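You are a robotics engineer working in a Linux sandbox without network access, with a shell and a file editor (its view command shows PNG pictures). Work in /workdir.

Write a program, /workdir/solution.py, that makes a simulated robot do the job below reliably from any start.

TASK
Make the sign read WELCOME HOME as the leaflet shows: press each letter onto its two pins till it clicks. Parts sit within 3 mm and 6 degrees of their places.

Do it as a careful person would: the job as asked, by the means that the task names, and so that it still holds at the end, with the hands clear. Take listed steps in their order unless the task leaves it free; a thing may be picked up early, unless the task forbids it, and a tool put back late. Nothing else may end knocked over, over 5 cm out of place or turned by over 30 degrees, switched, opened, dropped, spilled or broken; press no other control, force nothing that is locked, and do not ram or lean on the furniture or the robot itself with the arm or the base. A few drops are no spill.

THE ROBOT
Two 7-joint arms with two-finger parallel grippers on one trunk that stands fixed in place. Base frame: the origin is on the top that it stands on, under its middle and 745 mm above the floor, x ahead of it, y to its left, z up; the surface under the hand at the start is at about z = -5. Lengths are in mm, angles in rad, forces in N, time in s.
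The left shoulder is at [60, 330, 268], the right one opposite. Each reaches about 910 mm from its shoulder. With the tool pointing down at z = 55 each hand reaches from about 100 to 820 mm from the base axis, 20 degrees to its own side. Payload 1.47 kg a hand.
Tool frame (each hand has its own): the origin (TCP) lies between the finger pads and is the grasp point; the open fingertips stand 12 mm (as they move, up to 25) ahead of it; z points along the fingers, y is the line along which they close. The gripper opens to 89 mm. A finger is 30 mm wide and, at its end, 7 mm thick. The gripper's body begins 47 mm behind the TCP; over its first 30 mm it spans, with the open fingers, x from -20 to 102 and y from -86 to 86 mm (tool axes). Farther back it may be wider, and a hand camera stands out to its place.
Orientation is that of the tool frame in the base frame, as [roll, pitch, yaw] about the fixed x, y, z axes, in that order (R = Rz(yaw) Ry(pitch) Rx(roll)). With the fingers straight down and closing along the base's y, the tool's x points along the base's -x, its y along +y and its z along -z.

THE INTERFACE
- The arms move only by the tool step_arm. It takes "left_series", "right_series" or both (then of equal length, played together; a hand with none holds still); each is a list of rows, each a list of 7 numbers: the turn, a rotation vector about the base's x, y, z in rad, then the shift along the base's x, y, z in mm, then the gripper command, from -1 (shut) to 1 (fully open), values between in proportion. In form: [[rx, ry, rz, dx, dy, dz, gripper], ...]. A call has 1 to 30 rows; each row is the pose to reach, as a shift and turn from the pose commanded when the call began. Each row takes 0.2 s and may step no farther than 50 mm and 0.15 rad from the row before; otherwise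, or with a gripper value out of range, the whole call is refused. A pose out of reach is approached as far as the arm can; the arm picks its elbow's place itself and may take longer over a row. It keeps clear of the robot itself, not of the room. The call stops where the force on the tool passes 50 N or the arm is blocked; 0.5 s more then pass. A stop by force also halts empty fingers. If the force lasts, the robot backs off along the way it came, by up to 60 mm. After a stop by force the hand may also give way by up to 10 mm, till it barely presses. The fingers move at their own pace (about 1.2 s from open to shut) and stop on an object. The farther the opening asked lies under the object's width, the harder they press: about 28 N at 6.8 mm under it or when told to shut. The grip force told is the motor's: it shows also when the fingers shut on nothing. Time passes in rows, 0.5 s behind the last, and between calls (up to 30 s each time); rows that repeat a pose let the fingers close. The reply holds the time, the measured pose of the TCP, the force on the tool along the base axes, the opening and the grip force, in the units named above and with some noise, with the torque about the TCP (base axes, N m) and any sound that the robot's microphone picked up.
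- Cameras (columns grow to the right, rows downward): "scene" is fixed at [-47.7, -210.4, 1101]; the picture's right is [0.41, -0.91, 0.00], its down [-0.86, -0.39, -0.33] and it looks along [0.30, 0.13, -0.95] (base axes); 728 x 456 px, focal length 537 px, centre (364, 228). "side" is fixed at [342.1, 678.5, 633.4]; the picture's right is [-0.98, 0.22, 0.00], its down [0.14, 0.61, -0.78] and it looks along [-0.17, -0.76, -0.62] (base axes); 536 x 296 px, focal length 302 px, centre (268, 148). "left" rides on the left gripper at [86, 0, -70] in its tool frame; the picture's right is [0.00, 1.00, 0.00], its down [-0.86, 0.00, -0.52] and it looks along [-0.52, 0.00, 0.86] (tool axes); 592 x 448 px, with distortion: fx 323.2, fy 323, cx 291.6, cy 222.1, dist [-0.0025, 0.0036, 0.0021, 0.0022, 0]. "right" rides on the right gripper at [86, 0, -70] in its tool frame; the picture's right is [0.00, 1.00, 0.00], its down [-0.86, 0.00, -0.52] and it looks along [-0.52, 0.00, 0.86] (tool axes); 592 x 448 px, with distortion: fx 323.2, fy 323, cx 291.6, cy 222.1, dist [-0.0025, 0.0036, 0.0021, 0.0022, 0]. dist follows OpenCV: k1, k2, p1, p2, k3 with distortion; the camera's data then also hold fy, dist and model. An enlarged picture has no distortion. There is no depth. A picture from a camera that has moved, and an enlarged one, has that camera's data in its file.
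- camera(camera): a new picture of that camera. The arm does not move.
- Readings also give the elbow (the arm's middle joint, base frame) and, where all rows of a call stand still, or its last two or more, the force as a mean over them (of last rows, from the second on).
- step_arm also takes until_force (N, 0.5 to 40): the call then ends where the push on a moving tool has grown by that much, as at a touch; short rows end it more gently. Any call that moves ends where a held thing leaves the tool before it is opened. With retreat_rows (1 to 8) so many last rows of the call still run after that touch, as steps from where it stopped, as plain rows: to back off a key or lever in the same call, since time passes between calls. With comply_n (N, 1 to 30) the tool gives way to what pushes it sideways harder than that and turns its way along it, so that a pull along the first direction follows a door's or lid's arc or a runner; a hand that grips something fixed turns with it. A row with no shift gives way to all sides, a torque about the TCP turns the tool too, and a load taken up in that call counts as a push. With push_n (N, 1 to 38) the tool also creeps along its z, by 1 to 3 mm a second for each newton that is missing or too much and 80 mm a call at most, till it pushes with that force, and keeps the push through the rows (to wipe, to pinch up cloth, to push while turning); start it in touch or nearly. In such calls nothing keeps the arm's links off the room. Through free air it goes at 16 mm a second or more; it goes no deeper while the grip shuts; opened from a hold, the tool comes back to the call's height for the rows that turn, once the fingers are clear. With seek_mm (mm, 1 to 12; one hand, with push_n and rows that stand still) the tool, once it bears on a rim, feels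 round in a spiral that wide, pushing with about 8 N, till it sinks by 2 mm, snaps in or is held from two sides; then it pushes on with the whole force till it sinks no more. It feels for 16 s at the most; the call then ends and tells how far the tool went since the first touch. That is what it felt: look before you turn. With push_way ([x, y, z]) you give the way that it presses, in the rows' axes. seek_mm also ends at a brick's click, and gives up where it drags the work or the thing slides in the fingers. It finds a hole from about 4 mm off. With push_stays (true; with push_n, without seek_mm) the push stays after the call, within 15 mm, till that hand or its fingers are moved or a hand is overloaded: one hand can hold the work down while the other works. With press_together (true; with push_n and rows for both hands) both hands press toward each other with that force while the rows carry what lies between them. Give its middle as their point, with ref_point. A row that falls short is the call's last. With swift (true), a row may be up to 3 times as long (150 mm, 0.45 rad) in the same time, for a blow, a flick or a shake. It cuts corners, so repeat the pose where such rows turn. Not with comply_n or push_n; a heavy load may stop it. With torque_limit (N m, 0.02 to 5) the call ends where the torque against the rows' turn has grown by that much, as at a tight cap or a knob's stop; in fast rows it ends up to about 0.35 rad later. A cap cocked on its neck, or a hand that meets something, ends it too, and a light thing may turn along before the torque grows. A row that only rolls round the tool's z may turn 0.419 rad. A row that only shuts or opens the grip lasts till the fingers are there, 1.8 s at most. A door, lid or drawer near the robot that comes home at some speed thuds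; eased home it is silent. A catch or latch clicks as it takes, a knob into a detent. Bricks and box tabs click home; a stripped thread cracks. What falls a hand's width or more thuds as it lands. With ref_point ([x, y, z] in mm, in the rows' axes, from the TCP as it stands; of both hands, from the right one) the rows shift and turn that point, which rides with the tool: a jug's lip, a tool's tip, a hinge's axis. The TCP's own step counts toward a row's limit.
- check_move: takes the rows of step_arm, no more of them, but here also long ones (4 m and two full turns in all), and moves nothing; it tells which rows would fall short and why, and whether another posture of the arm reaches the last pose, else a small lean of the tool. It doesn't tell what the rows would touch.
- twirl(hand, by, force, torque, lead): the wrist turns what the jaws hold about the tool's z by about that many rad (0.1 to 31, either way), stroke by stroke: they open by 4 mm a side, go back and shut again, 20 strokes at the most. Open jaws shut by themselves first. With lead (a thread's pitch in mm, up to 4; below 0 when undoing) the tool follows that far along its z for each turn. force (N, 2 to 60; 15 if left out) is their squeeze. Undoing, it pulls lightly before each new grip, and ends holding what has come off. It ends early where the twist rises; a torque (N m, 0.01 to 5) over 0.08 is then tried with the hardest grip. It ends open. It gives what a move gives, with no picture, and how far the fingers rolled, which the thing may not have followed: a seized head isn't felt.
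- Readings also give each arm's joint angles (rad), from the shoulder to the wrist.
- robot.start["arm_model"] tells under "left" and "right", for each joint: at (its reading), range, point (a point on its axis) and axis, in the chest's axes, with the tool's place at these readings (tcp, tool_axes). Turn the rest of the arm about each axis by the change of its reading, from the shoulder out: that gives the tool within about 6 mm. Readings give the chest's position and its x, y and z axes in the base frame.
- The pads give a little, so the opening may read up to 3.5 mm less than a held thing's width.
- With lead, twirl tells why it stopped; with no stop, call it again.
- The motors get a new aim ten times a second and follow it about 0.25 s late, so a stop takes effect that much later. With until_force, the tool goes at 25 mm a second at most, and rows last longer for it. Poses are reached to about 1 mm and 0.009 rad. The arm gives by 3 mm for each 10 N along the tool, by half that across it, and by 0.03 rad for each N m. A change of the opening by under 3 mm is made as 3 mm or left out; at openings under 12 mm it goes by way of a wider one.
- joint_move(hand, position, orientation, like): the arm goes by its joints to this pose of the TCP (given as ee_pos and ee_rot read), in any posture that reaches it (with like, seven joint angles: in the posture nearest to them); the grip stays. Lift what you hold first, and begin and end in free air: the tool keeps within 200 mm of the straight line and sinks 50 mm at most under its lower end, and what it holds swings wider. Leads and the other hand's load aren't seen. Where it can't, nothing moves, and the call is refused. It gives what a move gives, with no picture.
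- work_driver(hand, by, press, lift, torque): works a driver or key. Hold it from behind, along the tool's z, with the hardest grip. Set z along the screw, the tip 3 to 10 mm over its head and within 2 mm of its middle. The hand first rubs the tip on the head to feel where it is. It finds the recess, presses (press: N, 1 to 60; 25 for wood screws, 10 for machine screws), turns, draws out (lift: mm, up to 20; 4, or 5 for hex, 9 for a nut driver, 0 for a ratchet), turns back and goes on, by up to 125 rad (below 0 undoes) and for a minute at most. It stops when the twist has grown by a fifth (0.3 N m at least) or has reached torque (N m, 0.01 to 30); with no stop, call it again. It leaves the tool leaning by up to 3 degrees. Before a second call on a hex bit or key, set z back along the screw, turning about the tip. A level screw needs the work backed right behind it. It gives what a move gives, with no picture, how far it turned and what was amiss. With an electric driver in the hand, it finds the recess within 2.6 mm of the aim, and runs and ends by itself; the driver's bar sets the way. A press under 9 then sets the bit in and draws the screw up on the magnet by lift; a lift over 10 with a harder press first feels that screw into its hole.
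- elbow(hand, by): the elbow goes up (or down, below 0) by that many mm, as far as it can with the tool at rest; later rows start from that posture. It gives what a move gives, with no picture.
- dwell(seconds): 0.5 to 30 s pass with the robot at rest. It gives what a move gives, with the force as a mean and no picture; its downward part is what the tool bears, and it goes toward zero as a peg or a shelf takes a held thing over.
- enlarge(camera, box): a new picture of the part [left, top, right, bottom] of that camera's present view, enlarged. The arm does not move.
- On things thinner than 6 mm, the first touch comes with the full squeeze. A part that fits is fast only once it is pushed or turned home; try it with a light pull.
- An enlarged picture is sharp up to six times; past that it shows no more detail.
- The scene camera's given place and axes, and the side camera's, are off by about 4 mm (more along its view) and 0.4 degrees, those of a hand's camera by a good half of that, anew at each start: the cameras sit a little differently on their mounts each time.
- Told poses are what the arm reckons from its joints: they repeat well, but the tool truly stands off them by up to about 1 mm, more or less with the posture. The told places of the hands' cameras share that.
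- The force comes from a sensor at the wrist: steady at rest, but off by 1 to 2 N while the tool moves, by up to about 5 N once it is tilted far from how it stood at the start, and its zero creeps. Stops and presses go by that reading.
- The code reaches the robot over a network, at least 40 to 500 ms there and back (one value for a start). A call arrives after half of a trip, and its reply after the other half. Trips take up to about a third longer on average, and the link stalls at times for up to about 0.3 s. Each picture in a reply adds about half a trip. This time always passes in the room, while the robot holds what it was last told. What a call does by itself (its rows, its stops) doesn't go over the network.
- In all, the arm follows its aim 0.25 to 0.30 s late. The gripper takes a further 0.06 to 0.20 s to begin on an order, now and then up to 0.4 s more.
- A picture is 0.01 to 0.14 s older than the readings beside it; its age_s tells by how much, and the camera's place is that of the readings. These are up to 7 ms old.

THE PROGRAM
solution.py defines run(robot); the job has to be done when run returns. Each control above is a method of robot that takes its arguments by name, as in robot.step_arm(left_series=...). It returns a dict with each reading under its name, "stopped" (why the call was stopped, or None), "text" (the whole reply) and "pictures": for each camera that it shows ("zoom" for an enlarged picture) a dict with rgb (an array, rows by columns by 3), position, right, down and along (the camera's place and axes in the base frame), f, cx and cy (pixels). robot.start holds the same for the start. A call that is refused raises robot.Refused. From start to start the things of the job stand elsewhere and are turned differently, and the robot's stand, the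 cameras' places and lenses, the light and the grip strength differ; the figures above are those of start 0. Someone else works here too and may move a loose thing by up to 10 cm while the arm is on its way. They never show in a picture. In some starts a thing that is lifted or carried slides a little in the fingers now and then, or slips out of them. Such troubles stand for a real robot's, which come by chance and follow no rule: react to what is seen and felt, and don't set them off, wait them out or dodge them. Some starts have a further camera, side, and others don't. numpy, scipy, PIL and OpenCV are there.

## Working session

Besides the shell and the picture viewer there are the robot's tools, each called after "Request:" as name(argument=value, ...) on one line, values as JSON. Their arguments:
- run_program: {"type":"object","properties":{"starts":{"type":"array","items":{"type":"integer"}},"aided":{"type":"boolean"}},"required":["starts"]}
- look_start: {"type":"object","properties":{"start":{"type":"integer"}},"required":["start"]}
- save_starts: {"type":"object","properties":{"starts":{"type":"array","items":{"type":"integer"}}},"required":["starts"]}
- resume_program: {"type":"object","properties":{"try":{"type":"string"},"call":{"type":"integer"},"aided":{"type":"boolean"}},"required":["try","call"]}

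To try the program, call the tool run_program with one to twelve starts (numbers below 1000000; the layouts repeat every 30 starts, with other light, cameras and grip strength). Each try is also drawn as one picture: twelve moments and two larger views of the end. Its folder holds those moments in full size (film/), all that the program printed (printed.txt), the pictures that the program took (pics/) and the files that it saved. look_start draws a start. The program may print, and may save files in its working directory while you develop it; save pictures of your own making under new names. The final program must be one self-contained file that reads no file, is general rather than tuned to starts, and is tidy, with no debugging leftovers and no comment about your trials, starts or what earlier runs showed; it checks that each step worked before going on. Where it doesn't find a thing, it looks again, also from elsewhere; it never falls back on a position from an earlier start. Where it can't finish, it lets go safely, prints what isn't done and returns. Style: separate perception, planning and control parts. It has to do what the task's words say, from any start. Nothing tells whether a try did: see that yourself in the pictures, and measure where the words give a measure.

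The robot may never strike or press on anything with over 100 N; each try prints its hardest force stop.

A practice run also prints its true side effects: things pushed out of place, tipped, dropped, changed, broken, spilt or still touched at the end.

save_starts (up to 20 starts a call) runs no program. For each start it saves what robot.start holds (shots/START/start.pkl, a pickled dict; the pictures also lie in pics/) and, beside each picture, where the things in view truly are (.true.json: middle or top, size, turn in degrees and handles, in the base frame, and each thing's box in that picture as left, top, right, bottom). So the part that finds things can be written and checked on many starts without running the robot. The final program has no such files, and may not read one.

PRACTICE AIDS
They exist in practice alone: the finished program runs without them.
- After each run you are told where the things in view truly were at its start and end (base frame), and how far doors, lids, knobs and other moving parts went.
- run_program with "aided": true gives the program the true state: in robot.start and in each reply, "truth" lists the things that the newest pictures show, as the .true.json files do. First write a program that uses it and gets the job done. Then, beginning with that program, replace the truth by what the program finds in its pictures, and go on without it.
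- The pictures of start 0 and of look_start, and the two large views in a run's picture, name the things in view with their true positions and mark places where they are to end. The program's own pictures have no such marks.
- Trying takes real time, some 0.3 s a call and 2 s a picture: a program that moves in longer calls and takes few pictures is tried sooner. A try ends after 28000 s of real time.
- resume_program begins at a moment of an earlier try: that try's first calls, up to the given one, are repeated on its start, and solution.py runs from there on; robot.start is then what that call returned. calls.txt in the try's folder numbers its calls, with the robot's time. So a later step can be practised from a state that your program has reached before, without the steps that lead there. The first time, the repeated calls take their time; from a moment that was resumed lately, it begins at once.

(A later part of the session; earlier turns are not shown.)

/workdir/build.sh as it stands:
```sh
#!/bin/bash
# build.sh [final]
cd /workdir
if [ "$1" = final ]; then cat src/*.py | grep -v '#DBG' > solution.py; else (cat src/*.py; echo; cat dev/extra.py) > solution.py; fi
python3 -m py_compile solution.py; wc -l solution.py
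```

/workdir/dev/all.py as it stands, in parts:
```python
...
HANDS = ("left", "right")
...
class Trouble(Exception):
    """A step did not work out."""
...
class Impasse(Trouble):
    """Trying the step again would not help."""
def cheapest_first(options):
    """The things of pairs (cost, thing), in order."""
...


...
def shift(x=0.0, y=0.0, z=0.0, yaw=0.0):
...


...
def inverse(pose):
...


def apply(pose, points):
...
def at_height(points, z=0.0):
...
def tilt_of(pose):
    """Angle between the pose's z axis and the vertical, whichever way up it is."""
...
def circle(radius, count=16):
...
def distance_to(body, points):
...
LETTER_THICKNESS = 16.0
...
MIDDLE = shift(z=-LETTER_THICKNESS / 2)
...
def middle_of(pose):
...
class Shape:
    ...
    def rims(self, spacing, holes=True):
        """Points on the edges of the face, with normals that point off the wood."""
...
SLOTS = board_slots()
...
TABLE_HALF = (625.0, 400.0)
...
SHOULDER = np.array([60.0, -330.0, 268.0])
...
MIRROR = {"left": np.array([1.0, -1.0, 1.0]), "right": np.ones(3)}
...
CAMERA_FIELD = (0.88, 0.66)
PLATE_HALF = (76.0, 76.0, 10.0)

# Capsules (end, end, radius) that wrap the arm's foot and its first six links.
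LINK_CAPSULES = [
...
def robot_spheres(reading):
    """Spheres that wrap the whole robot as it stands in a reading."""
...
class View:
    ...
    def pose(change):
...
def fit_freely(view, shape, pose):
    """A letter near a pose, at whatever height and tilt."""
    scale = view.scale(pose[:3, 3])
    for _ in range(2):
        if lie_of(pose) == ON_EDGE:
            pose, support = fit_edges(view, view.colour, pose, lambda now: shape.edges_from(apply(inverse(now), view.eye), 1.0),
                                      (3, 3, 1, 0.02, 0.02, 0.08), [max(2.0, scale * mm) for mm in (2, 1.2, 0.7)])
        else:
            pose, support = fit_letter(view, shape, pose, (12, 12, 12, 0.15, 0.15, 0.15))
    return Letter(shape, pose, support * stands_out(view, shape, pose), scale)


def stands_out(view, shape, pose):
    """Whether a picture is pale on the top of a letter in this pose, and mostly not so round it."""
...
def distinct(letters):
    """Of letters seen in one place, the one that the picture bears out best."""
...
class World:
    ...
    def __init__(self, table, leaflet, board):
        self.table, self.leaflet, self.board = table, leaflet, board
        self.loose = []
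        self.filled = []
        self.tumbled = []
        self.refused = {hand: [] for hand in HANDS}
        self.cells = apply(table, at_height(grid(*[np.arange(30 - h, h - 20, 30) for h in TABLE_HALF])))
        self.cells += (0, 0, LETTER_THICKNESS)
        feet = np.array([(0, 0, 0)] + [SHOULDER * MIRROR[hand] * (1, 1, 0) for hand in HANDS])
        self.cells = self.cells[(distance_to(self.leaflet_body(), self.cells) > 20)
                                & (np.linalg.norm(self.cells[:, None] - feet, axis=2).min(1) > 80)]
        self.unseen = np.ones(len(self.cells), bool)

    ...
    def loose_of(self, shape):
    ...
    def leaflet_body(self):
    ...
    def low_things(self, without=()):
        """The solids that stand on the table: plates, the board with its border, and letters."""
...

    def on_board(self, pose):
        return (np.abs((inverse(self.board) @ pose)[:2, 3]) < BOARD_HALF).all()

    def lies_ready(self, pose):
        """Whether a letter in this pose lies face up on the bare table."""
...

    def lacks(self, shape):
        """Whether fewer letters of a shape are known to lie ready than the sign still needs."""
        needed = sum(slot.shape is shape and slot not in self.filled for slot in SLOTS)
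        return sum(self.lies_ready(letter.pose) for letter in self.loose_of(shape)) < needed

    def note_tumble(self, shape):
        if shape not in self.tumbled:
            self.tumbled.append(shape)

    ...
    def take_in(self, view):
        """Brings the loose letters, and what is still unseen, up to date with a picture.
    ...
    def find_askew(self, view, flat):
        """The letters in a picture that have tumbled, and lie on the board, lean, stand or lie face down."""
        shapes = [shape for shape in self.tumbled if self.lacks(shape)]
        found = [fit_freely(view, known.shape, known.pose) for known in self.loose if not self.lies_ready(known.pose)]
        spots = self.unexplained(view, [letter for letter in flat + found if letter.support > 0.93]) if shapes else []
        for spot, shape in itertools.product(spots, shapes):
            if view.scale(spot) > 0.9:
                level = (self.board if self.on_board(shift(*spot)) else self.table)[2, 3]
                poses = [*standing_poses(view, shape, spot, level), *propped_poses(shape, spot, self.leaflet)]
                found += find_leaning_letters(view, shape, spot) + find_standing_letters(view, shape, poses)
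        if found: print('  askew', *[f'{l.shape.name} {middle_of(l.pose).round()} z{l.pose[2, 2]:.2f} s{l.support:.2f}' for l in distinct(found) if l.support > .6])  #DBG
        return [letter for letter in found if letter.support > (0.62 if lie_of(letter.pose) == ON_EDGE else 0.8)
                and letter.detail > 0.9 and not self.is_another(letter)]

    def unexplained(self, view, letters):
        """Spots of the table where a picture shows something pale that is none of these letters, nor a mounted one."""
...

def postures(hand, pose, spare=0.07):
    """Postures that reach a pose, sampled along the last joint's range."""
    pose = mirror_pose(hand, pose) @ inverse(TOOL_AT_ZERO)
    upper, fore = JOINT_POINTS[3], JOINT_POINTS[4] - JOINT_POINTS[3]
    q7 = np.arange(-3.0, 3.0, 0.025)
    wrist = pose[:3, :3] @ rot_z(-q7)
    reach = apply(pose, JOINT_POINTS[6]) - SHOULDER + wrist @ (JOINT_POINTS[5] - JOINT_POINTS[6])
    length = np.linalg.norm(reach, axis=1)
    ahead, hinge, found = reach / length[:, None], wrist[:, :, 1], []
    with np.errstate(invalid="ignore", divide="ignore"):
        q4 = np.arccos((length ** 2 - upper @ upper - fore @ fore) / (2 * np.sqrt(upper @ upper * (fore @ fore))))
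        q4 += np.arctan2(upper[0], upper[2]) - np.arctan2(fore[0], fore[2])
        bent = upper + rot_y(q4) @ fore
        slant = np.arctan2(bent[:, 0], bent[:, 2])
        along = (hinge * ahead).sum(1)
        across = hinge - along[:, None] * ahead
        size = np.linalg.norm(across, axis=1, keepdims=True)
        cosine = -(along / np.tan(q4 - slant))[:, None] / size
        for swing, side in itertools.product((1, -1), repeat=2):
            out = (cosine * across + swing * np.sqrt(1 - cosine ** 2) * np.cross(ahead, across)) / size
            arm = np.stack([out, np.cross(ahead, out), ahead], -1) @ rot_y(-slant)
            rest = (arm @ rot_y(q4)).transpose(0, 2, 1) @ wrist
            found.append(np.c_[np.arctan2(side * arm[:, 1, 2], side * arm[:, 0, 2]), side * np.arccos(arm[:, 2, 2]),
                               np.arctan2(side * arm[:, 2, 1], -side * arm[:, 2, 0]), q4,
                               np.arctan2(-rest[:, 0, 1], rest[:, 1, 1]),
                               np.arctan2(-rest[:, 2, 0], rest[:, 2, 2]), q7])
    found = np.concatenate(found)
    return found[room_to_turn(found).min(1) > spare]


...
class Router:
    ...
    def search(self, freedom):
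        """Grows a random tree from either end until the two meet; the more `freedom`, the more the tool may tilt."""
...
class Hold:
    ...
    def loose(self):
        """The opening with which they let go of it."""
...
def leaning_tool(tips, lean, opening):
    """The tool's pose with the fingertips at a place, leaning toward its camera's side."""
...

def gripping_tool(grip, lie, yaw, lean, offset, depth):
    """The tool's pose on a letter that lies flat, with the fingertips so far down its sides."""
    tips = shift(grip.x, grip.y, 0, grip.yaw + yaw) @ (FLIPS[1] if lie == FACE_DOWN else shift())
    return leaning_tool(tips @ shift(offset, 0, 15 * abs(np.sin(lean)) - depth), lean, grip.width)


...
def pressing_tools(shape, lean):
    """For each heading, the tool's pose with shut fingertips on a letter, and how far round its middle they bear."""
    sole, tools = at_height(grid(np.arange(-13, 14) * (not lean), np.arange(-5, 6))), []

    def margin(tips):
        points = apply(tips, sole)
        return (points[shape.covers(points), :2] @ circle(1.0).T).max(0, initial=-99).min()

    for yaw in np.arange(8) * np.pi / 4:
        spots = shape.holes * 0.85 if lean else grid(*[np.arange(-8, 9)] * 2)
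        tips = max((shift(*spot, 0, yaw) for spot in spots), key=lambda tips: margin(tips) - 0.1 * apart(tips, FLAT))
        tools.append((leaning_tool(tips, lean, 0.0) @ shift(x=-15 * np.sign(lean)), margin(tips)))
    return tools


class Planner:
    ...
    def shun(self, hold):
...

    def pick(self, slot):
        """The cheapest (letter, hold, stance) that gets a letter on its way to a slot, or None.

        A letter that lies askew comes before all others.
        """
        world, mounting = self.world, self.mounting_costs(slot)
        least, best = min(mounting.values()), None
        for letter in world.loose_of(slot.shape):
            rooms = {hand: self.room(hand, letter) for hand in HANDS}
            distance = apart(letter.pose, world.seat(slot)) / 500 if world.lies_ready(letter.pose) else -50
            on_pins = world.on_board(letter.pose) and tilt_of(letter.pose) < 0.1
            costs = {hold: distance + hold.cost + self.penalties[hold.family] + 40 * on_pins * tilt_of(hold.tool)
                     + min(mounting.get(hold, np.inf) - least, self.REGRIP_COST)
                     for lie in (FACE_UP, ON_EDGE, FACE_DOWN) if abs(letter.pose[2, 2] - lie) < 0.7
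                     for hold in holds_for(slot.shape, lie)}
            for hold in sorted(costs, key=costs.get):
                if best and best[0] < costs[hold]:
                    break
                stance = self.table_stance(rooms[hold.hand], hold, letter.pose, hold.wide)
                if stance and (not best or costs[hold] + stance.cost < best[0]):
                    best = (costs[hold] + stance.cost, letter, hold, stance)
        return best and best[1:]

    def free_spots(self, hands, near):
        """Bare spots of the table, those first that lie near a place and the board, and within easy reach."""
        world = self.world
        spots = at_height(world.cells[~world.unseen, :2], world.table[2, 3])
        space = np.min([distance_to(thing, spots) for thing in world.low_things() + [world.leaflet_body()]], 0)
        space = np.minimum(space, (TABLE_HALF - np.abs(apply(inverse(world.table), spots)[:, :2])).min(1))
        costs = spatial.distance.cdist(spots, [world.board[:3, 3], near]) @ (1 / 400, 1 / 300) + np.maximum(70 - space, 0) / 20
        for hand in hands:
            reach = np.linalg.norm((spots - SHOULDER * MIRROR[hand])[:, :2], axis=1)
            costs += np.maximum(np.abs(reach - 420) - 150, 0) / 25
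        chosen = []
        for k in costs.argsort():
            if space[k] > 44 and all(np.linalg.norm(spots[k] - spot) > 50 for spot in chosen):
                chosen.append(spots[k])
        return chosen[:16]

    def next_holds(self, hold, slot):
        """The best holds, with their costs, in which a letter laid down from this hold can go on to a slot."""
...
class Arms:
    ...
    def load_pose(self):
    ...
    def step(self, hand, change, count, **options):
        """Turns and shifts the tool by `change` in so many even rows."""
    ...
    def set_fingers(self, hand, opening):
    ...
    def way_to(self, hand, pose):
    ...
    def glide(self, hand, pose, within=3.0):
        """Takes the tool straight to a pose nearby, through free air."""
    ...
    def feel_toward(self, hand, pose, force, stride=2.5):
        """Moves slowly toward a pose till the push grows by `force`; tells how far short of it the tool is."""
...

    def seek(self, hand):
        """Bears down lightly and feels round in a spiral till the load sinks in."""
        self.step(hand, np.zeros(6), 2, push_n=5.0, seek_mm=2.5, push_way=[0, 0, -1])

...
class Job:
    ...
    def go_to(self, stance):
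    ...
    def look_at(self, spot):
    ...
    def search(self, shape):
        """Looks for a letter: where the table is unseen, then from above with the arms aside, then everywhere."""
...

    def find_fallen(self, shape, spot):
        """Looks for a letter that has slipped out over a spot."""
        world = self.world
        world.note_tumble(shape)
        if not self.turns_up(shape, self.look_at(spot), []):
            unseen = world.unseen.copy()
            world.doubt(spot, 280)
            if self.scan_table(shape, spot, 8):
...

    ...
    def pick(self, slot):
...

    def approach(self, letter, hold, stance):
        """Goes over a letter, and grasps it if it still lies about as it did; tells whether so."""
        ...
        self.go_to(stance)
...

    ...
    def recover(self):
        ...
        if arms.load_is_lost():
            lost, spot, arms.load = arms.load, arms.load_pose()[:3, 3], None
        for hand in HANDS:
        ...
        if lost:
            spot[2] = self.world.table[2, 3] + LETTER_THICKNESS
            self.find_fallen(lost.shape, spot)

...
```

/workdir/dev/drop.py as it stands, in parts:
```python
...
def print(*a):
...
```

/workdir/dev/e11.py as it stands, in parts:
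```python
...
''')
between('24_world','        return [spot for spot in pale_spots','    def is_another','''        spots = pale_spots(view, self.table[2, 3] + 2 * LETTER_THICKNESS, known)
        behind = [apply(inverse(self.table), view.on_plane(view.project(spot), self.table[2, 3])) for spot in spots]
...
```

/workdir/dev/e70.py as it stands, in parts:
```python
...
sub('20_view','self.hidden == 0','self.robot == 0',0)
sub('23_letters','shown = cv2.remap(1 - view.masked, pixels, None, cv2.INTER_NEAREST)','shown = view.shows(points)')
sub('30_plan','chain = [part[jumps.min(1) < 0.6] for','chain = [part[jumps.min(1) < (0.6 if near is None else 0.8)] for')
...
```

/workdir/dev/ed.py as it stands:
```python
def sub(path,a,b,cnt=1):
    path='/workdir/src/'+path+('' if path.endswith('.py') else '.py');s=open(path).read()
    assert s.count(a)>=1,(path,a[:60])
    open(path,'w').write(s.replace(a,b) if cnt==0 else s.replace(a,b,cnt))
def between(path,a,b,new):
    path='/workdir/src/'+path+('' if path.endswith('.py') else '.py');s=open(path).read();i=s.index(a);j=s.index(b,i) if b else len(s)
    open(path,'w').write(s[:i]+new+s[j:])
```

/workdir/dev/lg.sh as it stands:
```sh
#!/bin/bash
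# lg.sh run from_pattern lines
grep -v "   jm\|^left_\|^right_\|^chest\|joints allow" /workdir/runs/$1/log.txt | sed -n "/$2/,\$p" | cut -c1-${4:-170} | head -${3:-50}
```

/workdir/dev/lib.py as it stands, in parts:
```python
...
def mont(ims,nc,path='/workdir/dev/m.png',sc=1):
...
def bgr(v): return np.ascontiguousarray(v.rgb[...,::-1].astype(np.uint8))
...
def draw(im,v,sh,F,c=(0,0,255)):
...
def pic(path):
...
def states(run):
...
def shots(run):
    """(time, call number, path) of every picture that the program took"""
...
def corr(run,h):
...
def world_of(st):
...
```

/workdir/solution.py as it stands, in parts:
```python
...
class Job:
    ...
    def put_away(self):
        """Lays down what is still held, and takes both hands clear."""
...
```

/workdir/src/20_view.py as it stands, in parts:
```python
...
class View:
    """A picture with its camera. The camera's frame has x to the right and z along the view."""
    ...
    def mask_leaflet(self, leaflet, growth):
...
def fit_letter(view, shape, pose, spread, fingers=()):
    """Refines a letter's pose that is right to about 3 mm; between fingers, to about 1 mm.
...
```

```bash
cd /workdir/dev && cat > e71.py <<'EOF'
from ed import *
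sub('30_plan','''    def free_spots(self, hands, near):''','''    def drag_stance(self, letter):
        """For drawing a letter out of a tight spot with shut fingertips on its top, or None."""
        rim, normals = letter.shape.rims(2.0, holes=False)
        wood, middle = apply(letter.pose @ MIDDLE, rim - 4 * normals), middle_of(letter.pose)
        x, y, _ = wood[(np.linalg.norm((wood - middle)[:, :2], axis=1) - 3 * wood[:, 2]).argmin()]
        top, ways = shift(x, y, apply(letter.pose, letter.shape.corners)[:, 2].max()), at_height(circle(45.0))
        merits = (np.minimum(self.world.space_at(middle + ways, [letter]), 45) - ways @ letter.pose[:3, 2] / 6
                  + np.minimum(spatial.distance.cdist(middle + ways, FEET).min(1), 250) / 2)
        rooms = [self.room(hand, letter) for hand in HANDS]
        for way, lean in itertools.product(ways[np.argsort(-merits)[:4]], (0.0, 0.3, -0.3, 0.6, -0.6, -0.9)):
            tools = [edge_down_tool(top @ shift(yaw=yaw), lean) for yaw in np.arange(12) * np.pi / 6]
            stances = [room.stance([shift(z=30) @ tool, tool, shift(*way) @ tool, shift(*way[:2], 30) @ tool], 0.0)
                       for room in rooms for tool in tools]
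            if any(stances):
                return min(filter(None, stances), key=lambda stance: stance.cost)
        return None

    def free_spots(self, hands, near):''')
sub('30_plan','''        space = np.min([distance_to(thing, spots) for thing in world.low_things() + [world.leaflet_body()]], 0)
        space = np.minimum(space, (TABLE_HALF - np.abs(apply(inverse(world.table), spots)[:, :2])).min(1))
''','''        space = world.space_at(spots)
''')
sub('30_plan','tools.append((leaning_tool(tips, lean, 0.0) @ shift(x=-15 * np.sign(lean)), margin(tips)))','tools.append((edge_down_tool(tips, lean), margin(tips)))')
sub('30_plan','''def gripping_tool(''','''def edge_down_tool(place, lean):
    """The tool's pose with the lowest part of its shut fingertips at a place."""
    return leaning_tool(place, lean, 0.0) @ shift(x=-15 * np.sign(lean))


def gripping_tool(''')
sub('24_world','''    def on_board(self, pose):''','''    def space_at(self, spots, without=()):
        """How far each spot is from the nearest thing, or from the table's edge."""
        to_edge = (TABLE_HALF - np.abs(apply(inverse(self.table), spots)[:, :2])).min(1)
        return np.min([to_edge] + [distance_to(thing, spots) for thing in self.low_things(without) + [self.leaflet_body()]], 0)

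    def on_board(self, pose):''')
sub('24_world','''        feet = np.array([(0, 0, 0)] + [SHOULDER * MIRROR[hand] * (1, 1, 0) for hand in HANDS])
''','')
sub('24_world','(np.linalg.norm(self.cells[:, None] - feet, axis=2).min(1) > 80)','(spatial.distance.cdist(self.cells, FEET).min(1) > 80)')
sub('11_arm','''PLATE_HALF = (76.0, 76.0, 10.0)
''','''PLATE_HALF = (76.0, 76.0, 10.0)
FEET = np.array([(0, 0, 0)] + [SHOULDER * MIRROR[hand] * (1, 1, 0) for hand in HANDS])
''')
between('50_task','    def pick(self, slot):','    def approach(','''    def pick(self, slot):
        world, plan = self.world, None
        for _ in range(8):
            self.search(slot.shape)
            plan = self.planner.pick(slot)
            if not plan:
                for letter in world.loose_of(slot.shape):
                    letter.detail = 0.0
                    world.take_in(self.look_at(letter.pose[:3, 3]))
                plan = self.planner.pick(slot)
            if not plan and world.loose_of(slot.shape):
                self.dislodge(world.loose_of(slot.shape))
            try:
                if plan and self.approach(*plan):
                    return
            except Trouble:
                if not self.arms.load:
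                    self.planner.shun(plan[1])
                raise
        raise Trouble("it does not stay where it was seen") if plan else Impasse("it does not come out of its corner")

    def dislodge(self, letters):
        """Draws one of these letters, round which the fingers cannot get, toward the open."""
        arms = self.arms
        for letter in letters:
            stance = self.planner.drag_stance(letter)
            if stance:
                print(' drag', middle_of(letter.pose), stance.hand, (stance.poses[2] - stance.poses[1])[:3, 3], round(tilt_of(stance.poses[0]), 1), round(stance.cost, 1))  #DBG
                _, start, end, above_end = stance.poses
                arms.set_fingers(stance.hand, arms.SHUT)
                self.go_to(stance)
                arms.glide(stance.hand, shift(z=10) @ start)
                if arms.feel_toward(stance.hand, shift(z=-10) @ start, 3.0, 1.0) > 2.0:
                    arms.drag(stance.hand, (end - start)[:3, 3])
                print('  dragged', arms.way_to(stance.hand, end)[3:], arms.reading[stance.hand + '_wrist_force'])  #DBG
                arms.glide(stance.hand, above_end)
                self.world.loose.remove(letter)
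                return self.find_fallen(letter.shape, end[:3, 3])
        raise Impasse("the fingers cannot get round it")

''')
sub('50_task','''        """Looks for a letter that has slipped out over a spot."""
        world = self.world
''','''        """Looks for a letter that has fallen from a place."""
        world = self.world
        spot = at_height(place[:2], world.table[2, 3] + LETTER_THICKNESS)
''')
sub('50_task','def find_fallen(self, shape, spot):','def find_fallen(self, shape, place):')
sub('50_task','''            lost, spot, arms.load = arms.load, arms.load_pose()[:3, 3], None''','''            lost, place, arms.load = arms.load, arms.load_pose()[:3, 3], None''')
sub('50_task','''            spot[2] = self.world.table[2, 3] + LETTER_THICKNESS
            self.find_fallen(lost.shape, spot)''','''            self.find_fallen(lost.shape, place)''')
sub('40_control','''    def seek(self, hand):''','''    def drag(self, hand, way):
        """Bears down lightly and draws along what lies under the fingertips."""
        self.step(hand, np.r_[0, 0, 0, way], 5, push_n=4.0, push_way=[0, 0, -1])

    def seek(self, hand):''')
EOF
python3 e71.py; cd ..; ./build.sh; dev/lg.sh 025_start123 "SLOT W" 14; sed -n 12,30p runs/025_start123/calls.txt | cut -c1-100; grep -n "cannot get round" runs/025_start106/log.txt
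```

```text
2424 solution.py
SLOT W 9.5
 search W 195 [ 144.64 -468.96   11.  ]
 pick [  51.68 -427.72    9.17] 9 right 5 lie 1 lean 0.5 play 14.0 cost 7.5 6.2
  seen [  49.62 -427.86    8.19] 0.97 0.003
  grip 0.8 26.7 F [-0.2, -0.1, 0.3] off [ 0.32  0.53 -0.23]
 lay [ 338.03 -372.01   -6.41] 0.2
  STOP 34.0 stopped (right hand): the held thing left the tool; the commanded pose is now the measured one
Trouble with W (letter 1 of WELCOME): it slipped out of the fingers. 34.0
  askew W [ 122. -435.   17.] z-0.00 s0.87
  askew W [ 121. -435.   17.] z0.02 s0.80
W (1w): the fingers cannot get round it. 48.7
SLOT E 48.7
 pick [305.45 313.33  11.59] 6 right 0 lie 1 lean 0.0 play 14.0 cost 0.0 0.1
  askew
12 28.2 s step_arm
13 32.1 s joint_move
14 34.0 s joint_move
15 36.2 s joint_move
16 38.5 s step_arm
17 38.9 s camera
18 48.7 s joint_move
19 49.1 s camera
20 56.8 s step_arm
21 60.1 s joint_move
22 61.8 s joint_move
23 63.5 s joint_move
24 63.9 s camera
25 68.2 s step_arm
26 69.3 s step_arm
27 71.7 s step_arm
28 73.9 s step_arm
29 75.6 s step_arm
30 78.0 s joint_move
654:M (3h): the fingers cannot get round it. 1737.3
779:M (3h): the fingers cannot get round it. 2052.2
```

```bash
cd /workdir && echo 025_start123 > dev/resume.txt && cat >> solution.py <<'EOF'
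_fill0=Job.fill
def _once(self,slot):
    _fill0(self,slot);self.put_away();raise SystemExit
Job.fill=_once
EOF
grep -n " pick .* [lr][a-z]* [3-5] lie" runs/019*/log.txt | head; awk '$2>1725 && $2<1740' runs/025_start106/calls.txt; ls runs | tr '\n' ' '
```

```text
runs/019_start29/log.txt:286: pick [385.71 247.5   21.91] 135 right 5 lie 0 lean 0.0 play 24.0 cost 0.0 0.0
838 1725.9 s joint_move
839 1728.1 s joint_move
840 1729.5 s joint_move
841 1732.3 s joint_move
842 1734.4 s joint_move
843 1737.3 s step_arm
844 1737.4 s camera
003_start0 004_start22 005_start22 006_start22 007_start22 008_start22 008_start5 009_start22 010_start5 011_start22 012_start22 013_start22 013_start5 014_start5 015_start0 015_start1 015_start13 015_start16 015_start2 015_start9 016_start22 017_start1 017_start11 017_start13 017_start17 017_start21 017_start24 017_start25 017_start28 017_start3 017_start6 017_start7 017_start9 018_start0 018_start10 018_start4 018_start8 019_start12 019_start14 019_start15 019_start18 019_start19 019_start20 019_start23 019_start26 019_start27 019_start29 019_start39 019_start55 020_start23 021_start23 022_start23 025_start101 025_start106 025_start110 025_start113 025_start115 025_start120 025_start121 025_start123 
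```

Request:
resume_program(try="025_start123", call=17)

```text
start 123: the program ran to its end; ended at 219 s after 97 calls; force stops 0; side effects: none; picture: runs/026_start123/film.png
truly, at the start (base frame, mm): sign board middle [320.0, -51.0, 6.0], turned -93.0 degrees; wooden w letter middle [50.0, -428.0, 1.0], turned 10.0 degrees; wooden e letter middle [300.0, 318.0, 1.0], turned 7.0 degrees; wooden l letter middle [184.0, -307.0, 1.0], turned 140.0 degrees; wooden c letter middle [83.0, 123.0, 1.0], turned 159.0 degrees; wooden o letter middle [48.0, -102.0, 1.0], turned 171.0 degrees; wooden m letter middle [476.0, 218.0, 1.0], turned -146.0 degrees; wooden e letter middle [237.0, -535.0, 1.0], turned 75.0 degrees; wooden h letter middle [95.0, 23.0, 1.0], turned 73.0 degrees; wooden o letter middle [379.0, 265.0, 1.0], turned -139.0 degrees; wooden m letter middle [31.0, -204.0, 1.0], turned 22.0 degrees; wooden e letter middle [251.0, 402.0, 1.0], turned -145.0 degrees; sign leaflet middle [558.0, -63.0, 126.0], turned -92.0 degrees
truly, at the end (base frame, mm): sign board middle [320.0, -51.0, 6.0], turned -93.0 degrees; wooden w letter middle [371.0, 108.0, 17.0], turned -93.0 degrees; wooden e letter middle [300.0, 318.0, 1.0], turned 7.0 degrees; wooden l letter middle [184.0, -307.0, 1.0], turned 140.0 degrees; wooden c letter middle [83.0, 123.0, 1.0], turned 159.0 degrees; wooden o letter middle [48.0, -102.0, 1.0], turned 171.0 degrees; wooden m letter middle [476.0, 218.0, 1.0], turned -146.0 degrees; wooden e letter middle [237.0, -535.0, 1.0], turned 75.0 degrees; wooden h letter middle [95.0, 23.0, 1.0], turned 73.0 degrees; wooden o letter middle [379.0, 265.0, 1.0], turned -139.0 degrees; wooden m letter middle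 [31.0, -204.0, 1.0], turned 22.0 degrees; wooden e letter middle [251.0, 402.0, 1.0], turned -145.0 degrees
```

```bash
cd /workdir && dev/lg.sh 026_start123 "SLOT W" 40; dev/lg.sh 017_start3 "SLOT W" 12
```

```text
SLOT W 40.5
  askew W [ 121. -435.   18.] z0.02 s0.76
 drag [ 120.96 -434.84   17.75] right [ 17.22 -41.57   0.  ] 0.0 14.2
  dragged [ 0.09 -0.13  6.09] [0.1, -0.1, 0.2]
  askew W [ 218. -538.   18.] z0.03 s0.66
 pick [ 225.44 -539.87   18.22] 67 right 6 lie 0 lean 0.0 play 24.0 cost 0.0 1.5
  askew
 pick [ 146.67 -460.37    9.31] 17 right 2 lie 1 lean 0.0 play 14.0 cost 1.0 8.1
  seen [ 145.4  -460.21    8.  ] 0.99 0.007
  grip 0.6 26.3 F [0.0, -0.1, 0.8] off [-0.55 -0.55  0.3 ]
 mount 0.2
  REFUSED [ 1.22 -0.09 -0.48  2.81  1.4  -0.16 -0.06] [ 0.83  0.28  0.02  2.17 -0.01  0.69 -0.65] 0.37979946120410735 the robot refused a move: it found no way there; not
  held 0.99 [ 0.15 -0.18 -0.03] [ 0.09 -0.51  0.14] w 50.0
  seat 9 9 miss [42.67  0.21] moved [ 1.43  2.08 -0.92] -0.1
  above [  0.     0.11   0.29  -0.08  -0.24 -23.65]
  down [0.24 0.06 0.26] [0.1, 0.3, 0.3]
  held 1.0 [ 0.31 -0.08  0.04] [ 0.04 -0.04 -0.09] w 50.0
  sits [ 0.02 -0.06  0.99] [-0.04 -0.1   0.13]
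  heard snap 211.2
  tip press right [0.36 0.17 1.73] [-0.8, -0.8, 2.2] True
SLOT W 8.6
 search W 281 [433.71  -7.1   11.  ]
 search W 274 [ 108.19 -451.33   11.  ]
 pick [  48.99 -428.08    7.69] 10 right 5 lean 0.5 play 14.0 cost 18.0 5.2
  seen [  48.89 -427.84    6.21] 0.98 0.001
  grip 0.9 27.2 F [-0.4, -0.2, 0.5] off [ 0.2  -0.41 -0.65]
 lay [ 147.69 -123.7     6.62] 0.7
  STOP 44.6 stopped (right hand): the held thing left the tool; the commanded pose is now the measured one
W (1w): it slipped out of the fingers. 44.6
  fallen [(array([ 300.15, -355.23,    6.77]), 0.0, np.float64(0.99))]
 pick [ 300.15 -355.2     6.73] -102 left 1 lean 0.0 play 14.0 cost 2.9 0.3
  seen [ 299.49 -354.17    5.61] 1.0 0.004
```

```bash
cd /workdir/dev && cat > e72.py <<'EOF'
from ed import *
between('30_plan','''        rooms = [self.room(hand, letter) for hand in HANDS]
        for way, lean in''','    def free_spots','''        rooms, options = [self.room(hand, letter) for hand in HANDS], []
        for k, lean, yaw in itertools.product(np.argsort(-merits)[:3], (0.0, 0.3, -0.3, 0.6, -0.6, -0.9), HEADINGS):
            tool = edge_down_tool(top @ shift(yaw=yaw), lean)
            poses = [shift(z=30) @ tool, tool, shift(*ways[k]) @ tool, shift(*ways[k, :2], 30) @ tool]
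            for stance in filter(None, (room.stance(poses, 0.0) for room in rooms)):
                options.append((stance.cost + 5 * abs(lean) - merits[k] / 5, stance))
        return next(iter(cheapest_first(options)), None)

''')
sub('30_plan','np.arange(8) * np.pi / 4','HEADINGS',0)
sub('30_plan','''def postures(hand''','''HEADINGS = np.arange(8) * np.pi / 4


def postures(hand''')
EOF
python3 e72.py; cat t27.py show.py; cd ..; grep -n " 99[0-9]\.\| 10[0-9][0-9]\." runs/025_start101/log.txt | grep -v jm | head -3; awk '/Trouble with E \(letter 7/{f=1} f' runs/025_start101/log.txt | grep -v "   jm" | cut -c1-150 | head -30
```

```text
from lib import *
# t27.py run:shape:t1,t2  -> take_in on those pictures with that shape astray
ims=[]
for a in sys.argv[1:]:
    run,names,ts=a.split(':');S=states(run)
    for t0 in ts.split(','):
        t,n,f=min(shots(run),key=lambda s:abs(s[0]-float(t0)));cam=f.split('_')[-1]
        st=[s for s in S if s['t']<t][-1];w=world_of(st);w.tumbled=[SHAPES[c] for c in names];w.loose=[l for l in w.loose if l.shape not in w.tumbled]
        w.lacks=lambda s:True
        R={**{h+'_joint angles':st['q'][h] for h in HANDS},**{h+'_grip_width':min(88.9,st['asked'][h]) for h in HANDS}}
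        v=View(pic(f),robot_spheres(R),corr(run,cam) if cam in HANDS else None);v.mask_leaflet(w.leaflet,1.02);im=bgr(v)
        t1=time.time();U=w.unexplained;sp=[];w.unexplained=lambda *a:(sp.extend(U(*a)),sp)[1];seen=w.take_in(v);print(run,t,len(sp),f'{time.time()-t1:.1f}s')
        for s in sp: cv2.circle(im,v.project(s).astype(int),4,(255,0,0),-1)
        for l,P in seen.items():
            if lie_of(P)==0:
                for u in v.project(apply(P,l.shape.edges_from(apply(inverse(P),v.eye),2.)[0])): cv2.circle(im,np.round(u).astype(int),0,(0,0,255),-1)
            else: draw(im,v,l.shape,P@shift(z=-16*(lie_of(P)<0)),(0,255,0) if lie_of(P)>0 else (255,0,255))
        cv2.putText(im,f'{run} {t}',(5,14),0,.45,(0,0,255),1);ims.append(im)
mont(ims,min(3,len(ims)))
from lib import *
# show.py run:time[:n] ...  pictures nearest to those times, with the world's letters drawn in
ims=[]
for a in sys.argv[1:]:
    run,t0=a.split(':');S=states(run)
    for t0 in t0.split(','):
        t,n,f=min(shots(run),key=lambda s:abs(s[0]-float(t0)));cam=f.split('_')[-1]
        st=[s for s in S if s['t']<t][-1];h=cam if cam in HANDS else st['load'][1] if cam=='zoom' and st['load'] else None
        v=View(pic(f),correction=corr(run,h) if h else None);im=bgr(v);w=world_of(st)
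        for l in w.loose: draw(im,v,l.shape,l.pose)
        for s in w.filled: draw(im,v,s.shape,w.seat(s),(0,255,0))
        cv2.putText(im,f'{run} {t} call {n}',(5,14),0,.45,(0,0,255),1);ims.append(im);print(t,n,f)
mont(ims,min(3,len(ims)))
396:E (7w): it does not show from over it. 992.5
432:  heard snap 1059.6
434:SLOT H 1060.8
Trouble with E (letter 7 of WELCOME): it slipped out of the fingers. 965.3
  askew E [ 232. -199.   35.] z0.91 s0.94
 pick [ 235.68 -199.14   42.57] 180 right 0 lie 1 lean 0.4 play 14.0 cost 0.0 0.5
  askew
E (7w): it does not show from over it. 992.5
 pick [  52.38 -172.02   17.  ] 57 right 0 lie 1 lean 0.0 play 14.0 cost 0.0 8.4
  askew
  seen [  49.89 -172.25   15.5 ] 1.0 0.003
  grip 0.6 26.9 F [-0.2, -0.7, 0.6] off [-0.12 -0.44 -0.37]
 mount 2.3
  held 0.93 [-0.42 -0.36 -0.67] [ 0.35 -0.45  0.09] w 50.0
  seat 5 5 miss [0.1  0.09] moved [-0.71  0.75  0.15] -0.01
  above [  0.36   0.22  -0.04   0.29   0.01 -22.79]
  down [-0.19 -0.24 -8.39] [0.6, -1.0, -0.1]
  down [ 0.29 -0.24 -0.39] [0.3, -3.8, 2.0]
  held 0.99 [-0.23 -0.1  -0.04] [ 0.12  0.11 -0.05] w 50.0
  sits [ 0.12 -0.09  1.16] [ 0.05 -0.1  -0.12]
  heard snap 1059.6
  tip press right [-0.86  0.41  1.55] [-0.5, -0.3, 1.7] True
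SLOT H 1060.8
 pick [ 392.37 -306.83   15.44] 72 left 1 lie 1 lean 0.0 play 14.0 cost 0.8 0.1
  seen [ 394.13 -306.6    15.74] 1.0 0.003
  grip 0.6 27.8 F [0.0, 0.4, 0.5] off [-0.19  0.04 -0.32]
  REFUSED [ 1.07  1.2   0.04  0.6  -0.03  1.35 -2.36] [ 1.06  0.9   0.2   1.31  0.45  0.49 -0.08] 0.23938300824323064 the robot refused a move: it fou
 TEST drop [ 334.78 -228.89  103.  ]
Trouble with H (letter 1 of HOME): it slipped out of the fingers. 1111.7
  askew H [ 371. -257.   19.] z0.87 s0.93 E [ 234. -201.   31.] z0.90 s0.90
 pick [ 375.27 -257.53   26.09] 83 right 0 lie 1 lean 0.5 play 14.0 cost 0.7 0.7
  askew E [ 233. -200.   31.] z0.90 s1.00 H [ 371. -257.   19.] z0.88 s0.96
  seen [ 375.08 -257.56   25.89] 0.96 0.505
```

```bash
cd /workdir/dev && python3 show.py 025_start101:972,992 && cp m.png m1.png && python3 t27.py 025_start101:E:992
```

```text
975.0 507 /workdir/runs/025_start101/pics/565_left
992.6 512 /workdir/runs/025_start101/pics/570_right
  askew
025_start101 992.6 3 4.2s
```

View /workdir/dev/m1.png

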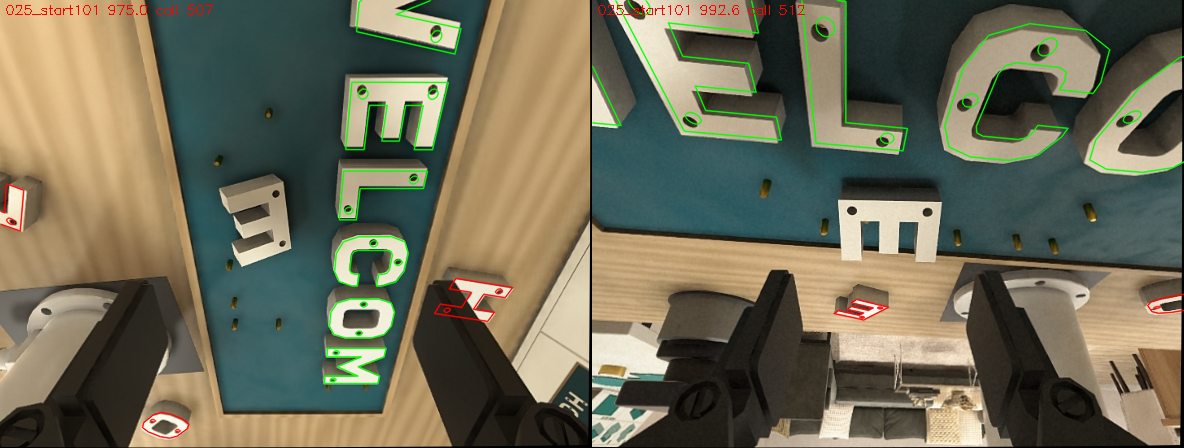

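```bash
cd /workdir/dev && cat > t40.py <<'EOF'
from lib import *
run,t0='025_start101',992.6
t,n,f=min(shots(run),key=lambda s:abs(s[0]-t0));cam=f.split('_')[-1];S=states(run)
st=[s for s in S if s['t']<t-2][-1];w=world_of(st);st2=[s for s in S if s['t']<t][-1]
R={**{h+'_joint angles':st2['q'][h] for h in HANDS},**{h+'_grip_width':min(88.9,st2['asked'][h]) for h in HANDS}}
v=View(pic(f),robot_spheres(R),corr(run,cam));v.mask_leaflet(w.leaflet,1.02);im=bgr(v)
for l in w.loose:
    if not w.lies_ready(l.pose):
        P=l.pose;draw(im,v,l.shape,P,(255,0,0))
        for _ in range(3):
            P,s=fit_letter(v,l.shape,P,(12,12,12,.15,.15,.15));print(P[:3,3],s,stands_out(v,l.shape,P))
        draw(im,v,l.shape,P)
print(w.unexplained(v,[]))
mont([im,v.pale*255],2)
EOF
python3 t40.py
```

```text
[ 235.16 -201.54   38.27] 1.0 False
[ 235.16 -201.54   38.27] 1.0 False
[ 235.16 -201.54   38.27] 1.0 False
[array([ 232.06, -183.82,   31.54]), array([ 205.49, -371.04,   31.54]), array([ 210.17, -325.44,   31.54])]
```

View /workdir/dev/m.png

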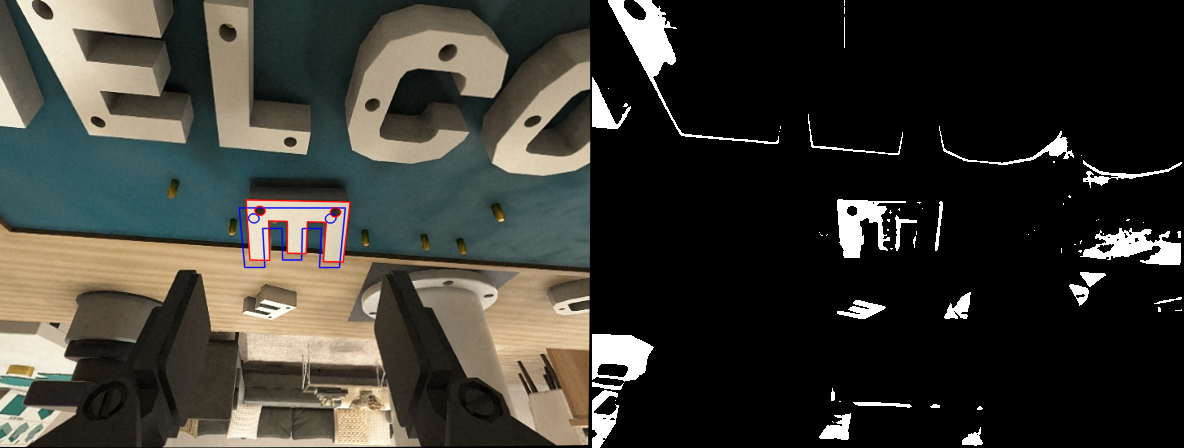

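```bash
cd /workdir/dev && cat > e73.py <<'EOF'
from ed import *
sub('23_letters','support * stands_out(view, shape, pose), scale)','support * (support > 0.93 or stands_out(view, shape, pose)), scale)')
between('24_world','    def lacks(self, shape):','    def note_tumble','''    def lacks(self, shape, seen):
        """Whether fewer letters of a shape are known or seen to lie ready than the sign still needs."""
        needed = sum(slot.shape is shape and slot not in self.filled for slot in SLOTS)
        return sum(letter.shape is shape and self.lies_ready(letter.pose) for letter in distinct(self.loose + seen)) < needed

''')
sub('24_world','if self.lacks(shape)]','if self.lacks(shape, [letter for letter in flat if letter.support > 0.93])]')
sub('23_letters','''    def __post''','',1) if 0 else None
EOF
python3 e73.py; sed -i 's/w.lacks=lambda s:True/w.lacks=lambda *s:True/' t27.py t29.py; cd ..; grep -v "   jm" runs/025_start123/log.txt | awk '/Trouble with O \(letter 5/{f=1} f' | cut -c1-170 | head -14; cd dev;  python3 t27.py 025_start123:O:680 026_start123:W:70
```

```text
  askew
025_start123 687.2 0 0.5s
  askew W [ 121. -435.   18.] z0.02 s0.76
026_start123 49.1 3 4.1s
```

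View /workdir/dev/m.png

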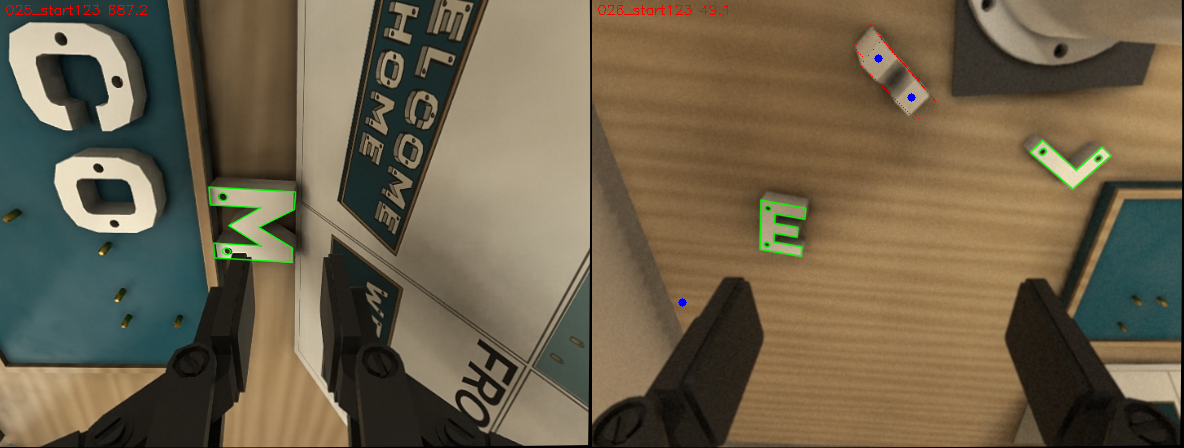

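```bash
cd /workdir && ./build.sh final && awk 'length>120{print FILENAME":"FNR": "length}' src/*.py | head -0; grep -v '#DBG' -n src/*.py | awk -F: '{l=$0; sub(/^[^:]*:[^:]*:/,"",l); if (length(l)>120) print $1":"$2":"l}'; python3 -m pyflakes solution.py 2>&1 | head; cat src/21_scene.py src/22_pins.py | wc -c
```

```text
2349 solution.py
src/10_models.py:83:        posts = np.concatenate([at_height(self.outline, -depth) for depth in np.arange(2, LETTER_THICKNESS - 1, 2 * spacing)])
src/23_letters.py:84:    return Letter(letter.shape, *back, letter.detail) if back[1] > letter.support + 0.025 and not letter.shape.reversible else letter
src/23_letters.py:92:            pose, support = fit_edges(view, view.colour, pose, lambda now: shape.edges_from(apply(inverse(now), view.eye), 1.0),
src/23_letters.py:112:    return on_top.mean() > 0.6 and sample(view.pale & ~view.masked, around).mean() < (0.3 if lie_of(pose) == ON_EDGE else 0.7)
src/23_letters.py:150:    foot = leaflet @ shift(x, -LEAFLET_HALF[1]) @ turn((LEAFLET_LEAN - np.pi / 2, 0, 0)) @ shift(y=-LETTER_THICKNESS / 2)
src/24_world.py:55:        return np.min([to_edge] + [distance_to(thing, spots) for thing in self.low_things(without) + [self.leaflet_body()]], 0)
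src/24_world.py:68:        return sum(letter.shape is shape and self.lies_ready(letter.pose) for letter in distinct(self.loose + seen)) < needed
src/24_world.py:90:                           and apart(known.pose, letter.pose) < 6 / letter.detail), letter): letter.pose for letter in seen}
src/24_world.py:99:        shapes = [shape for shape in self.tumbled if self.lacks(shape, [letter for letter in flat if letter.support > 0.93])]
src/24_world.py:119:                if np.linalg.norm(self.cells - spot, axis=1).min() < 40 and (np.abs(ground[:2]) + 12 < TABLE_HALF).all()]
src/24_world.py:124:        poses += [known.pose for known in self.loose if known.shape is not letter.shape and known.support > letter.support]
src/24_world.py:181:            self.world.set_board(min(board, board @ shift(yaw=np.pi), key=lambda way: angle_between(way, self.world.board)))
src/30_plan.py:127:        """For each posture, by how much the tool is too high, too near the table's edge and too near the leaflet to carry a letter."""
src/30_plan.py:158:            jumps = np.minimum(jumps, np.where(np.abs(chain[-1][:, 1:2]) < 0.2, unlikeness(chain[-1], options) / 200, 9))
src/30_plan.py:212:            direct = (self.level_route(lift, taut) for lift in lifts for taut in (0, 1, 0.5, 1.6) if lift < self.leeway[0] + 25)
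src/30_plan.py:213:            route = next((route for route in direct if all(map(self.free, route, route[1:]))), None) or self.search(freedom)
src/30_plan.py:233:        """A route on which the tool keeps `lift` above its height, on the joints' arc or pulled `taut` toward its chord."""
src/30_plan.py:238:        for joints, pose, on_chord in zip(between, tool_poses(self.room.hand, between), first + shares * (last - first)):
src/30_plan.py:289:        if bulge < 120 and places[:, 2].min() > places[[0, -1], 2].min() - 30 and stride < max(0.2, 18 * agility(b) ** 2):
src/30_plan.py:357:    for (lean, offset, cost), grip, yaw in itertools.product(((-0.95, 8.7, 0.0), (0.55, -6.8, 1.0)), shape.grips, (0, np.pi)):
src/30_plan.py:361:        if grip.firm and not grip.in_notch and abs((stand @ tool)[2, 1]) < 0.25 and apply(stand @ tool, tips)[:, 2].min() > 3.5:
src/30_plan.py:459:        runs = [[self.hover_pose(tool, hold, slot), shift(z=self.ENTRY_HEIGHT) @ tool, shift(z=3) @ tool] for tool in tools]
src/30_plan.py:531:        costs = spatial.distance.cdist(spots, [world.board[:3, 3], near]) @ (1 / 400, 1 / 300) + np.maximum(70 - space, 0) / 20
src/30_plan.py:560:                    nexts = {taker: self.table_stance(rooms[taker.hand], taker, spot @ hold.rest, taker.wide) for taker in takers}
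src/30_plan.py:572:            eye = shift(*target, yaw + yaw_of(self.world.board)) @ shift(np.sin(slant) * distance, 0, np.cos(slant) * distance)
src/40_control.py:115:        self.expect_free(self.call(self.robot.joint_move, hand=hand, like=joints.tolist(), position=pose[:3, 3].tolist(),
src/50_task.py:29:            if all(self.reach(hand, stop) for stop in Router(room, riding, arms.joints(hand), goal, laden, care).route()):
python3.13: No module named pyflakes
8738
```

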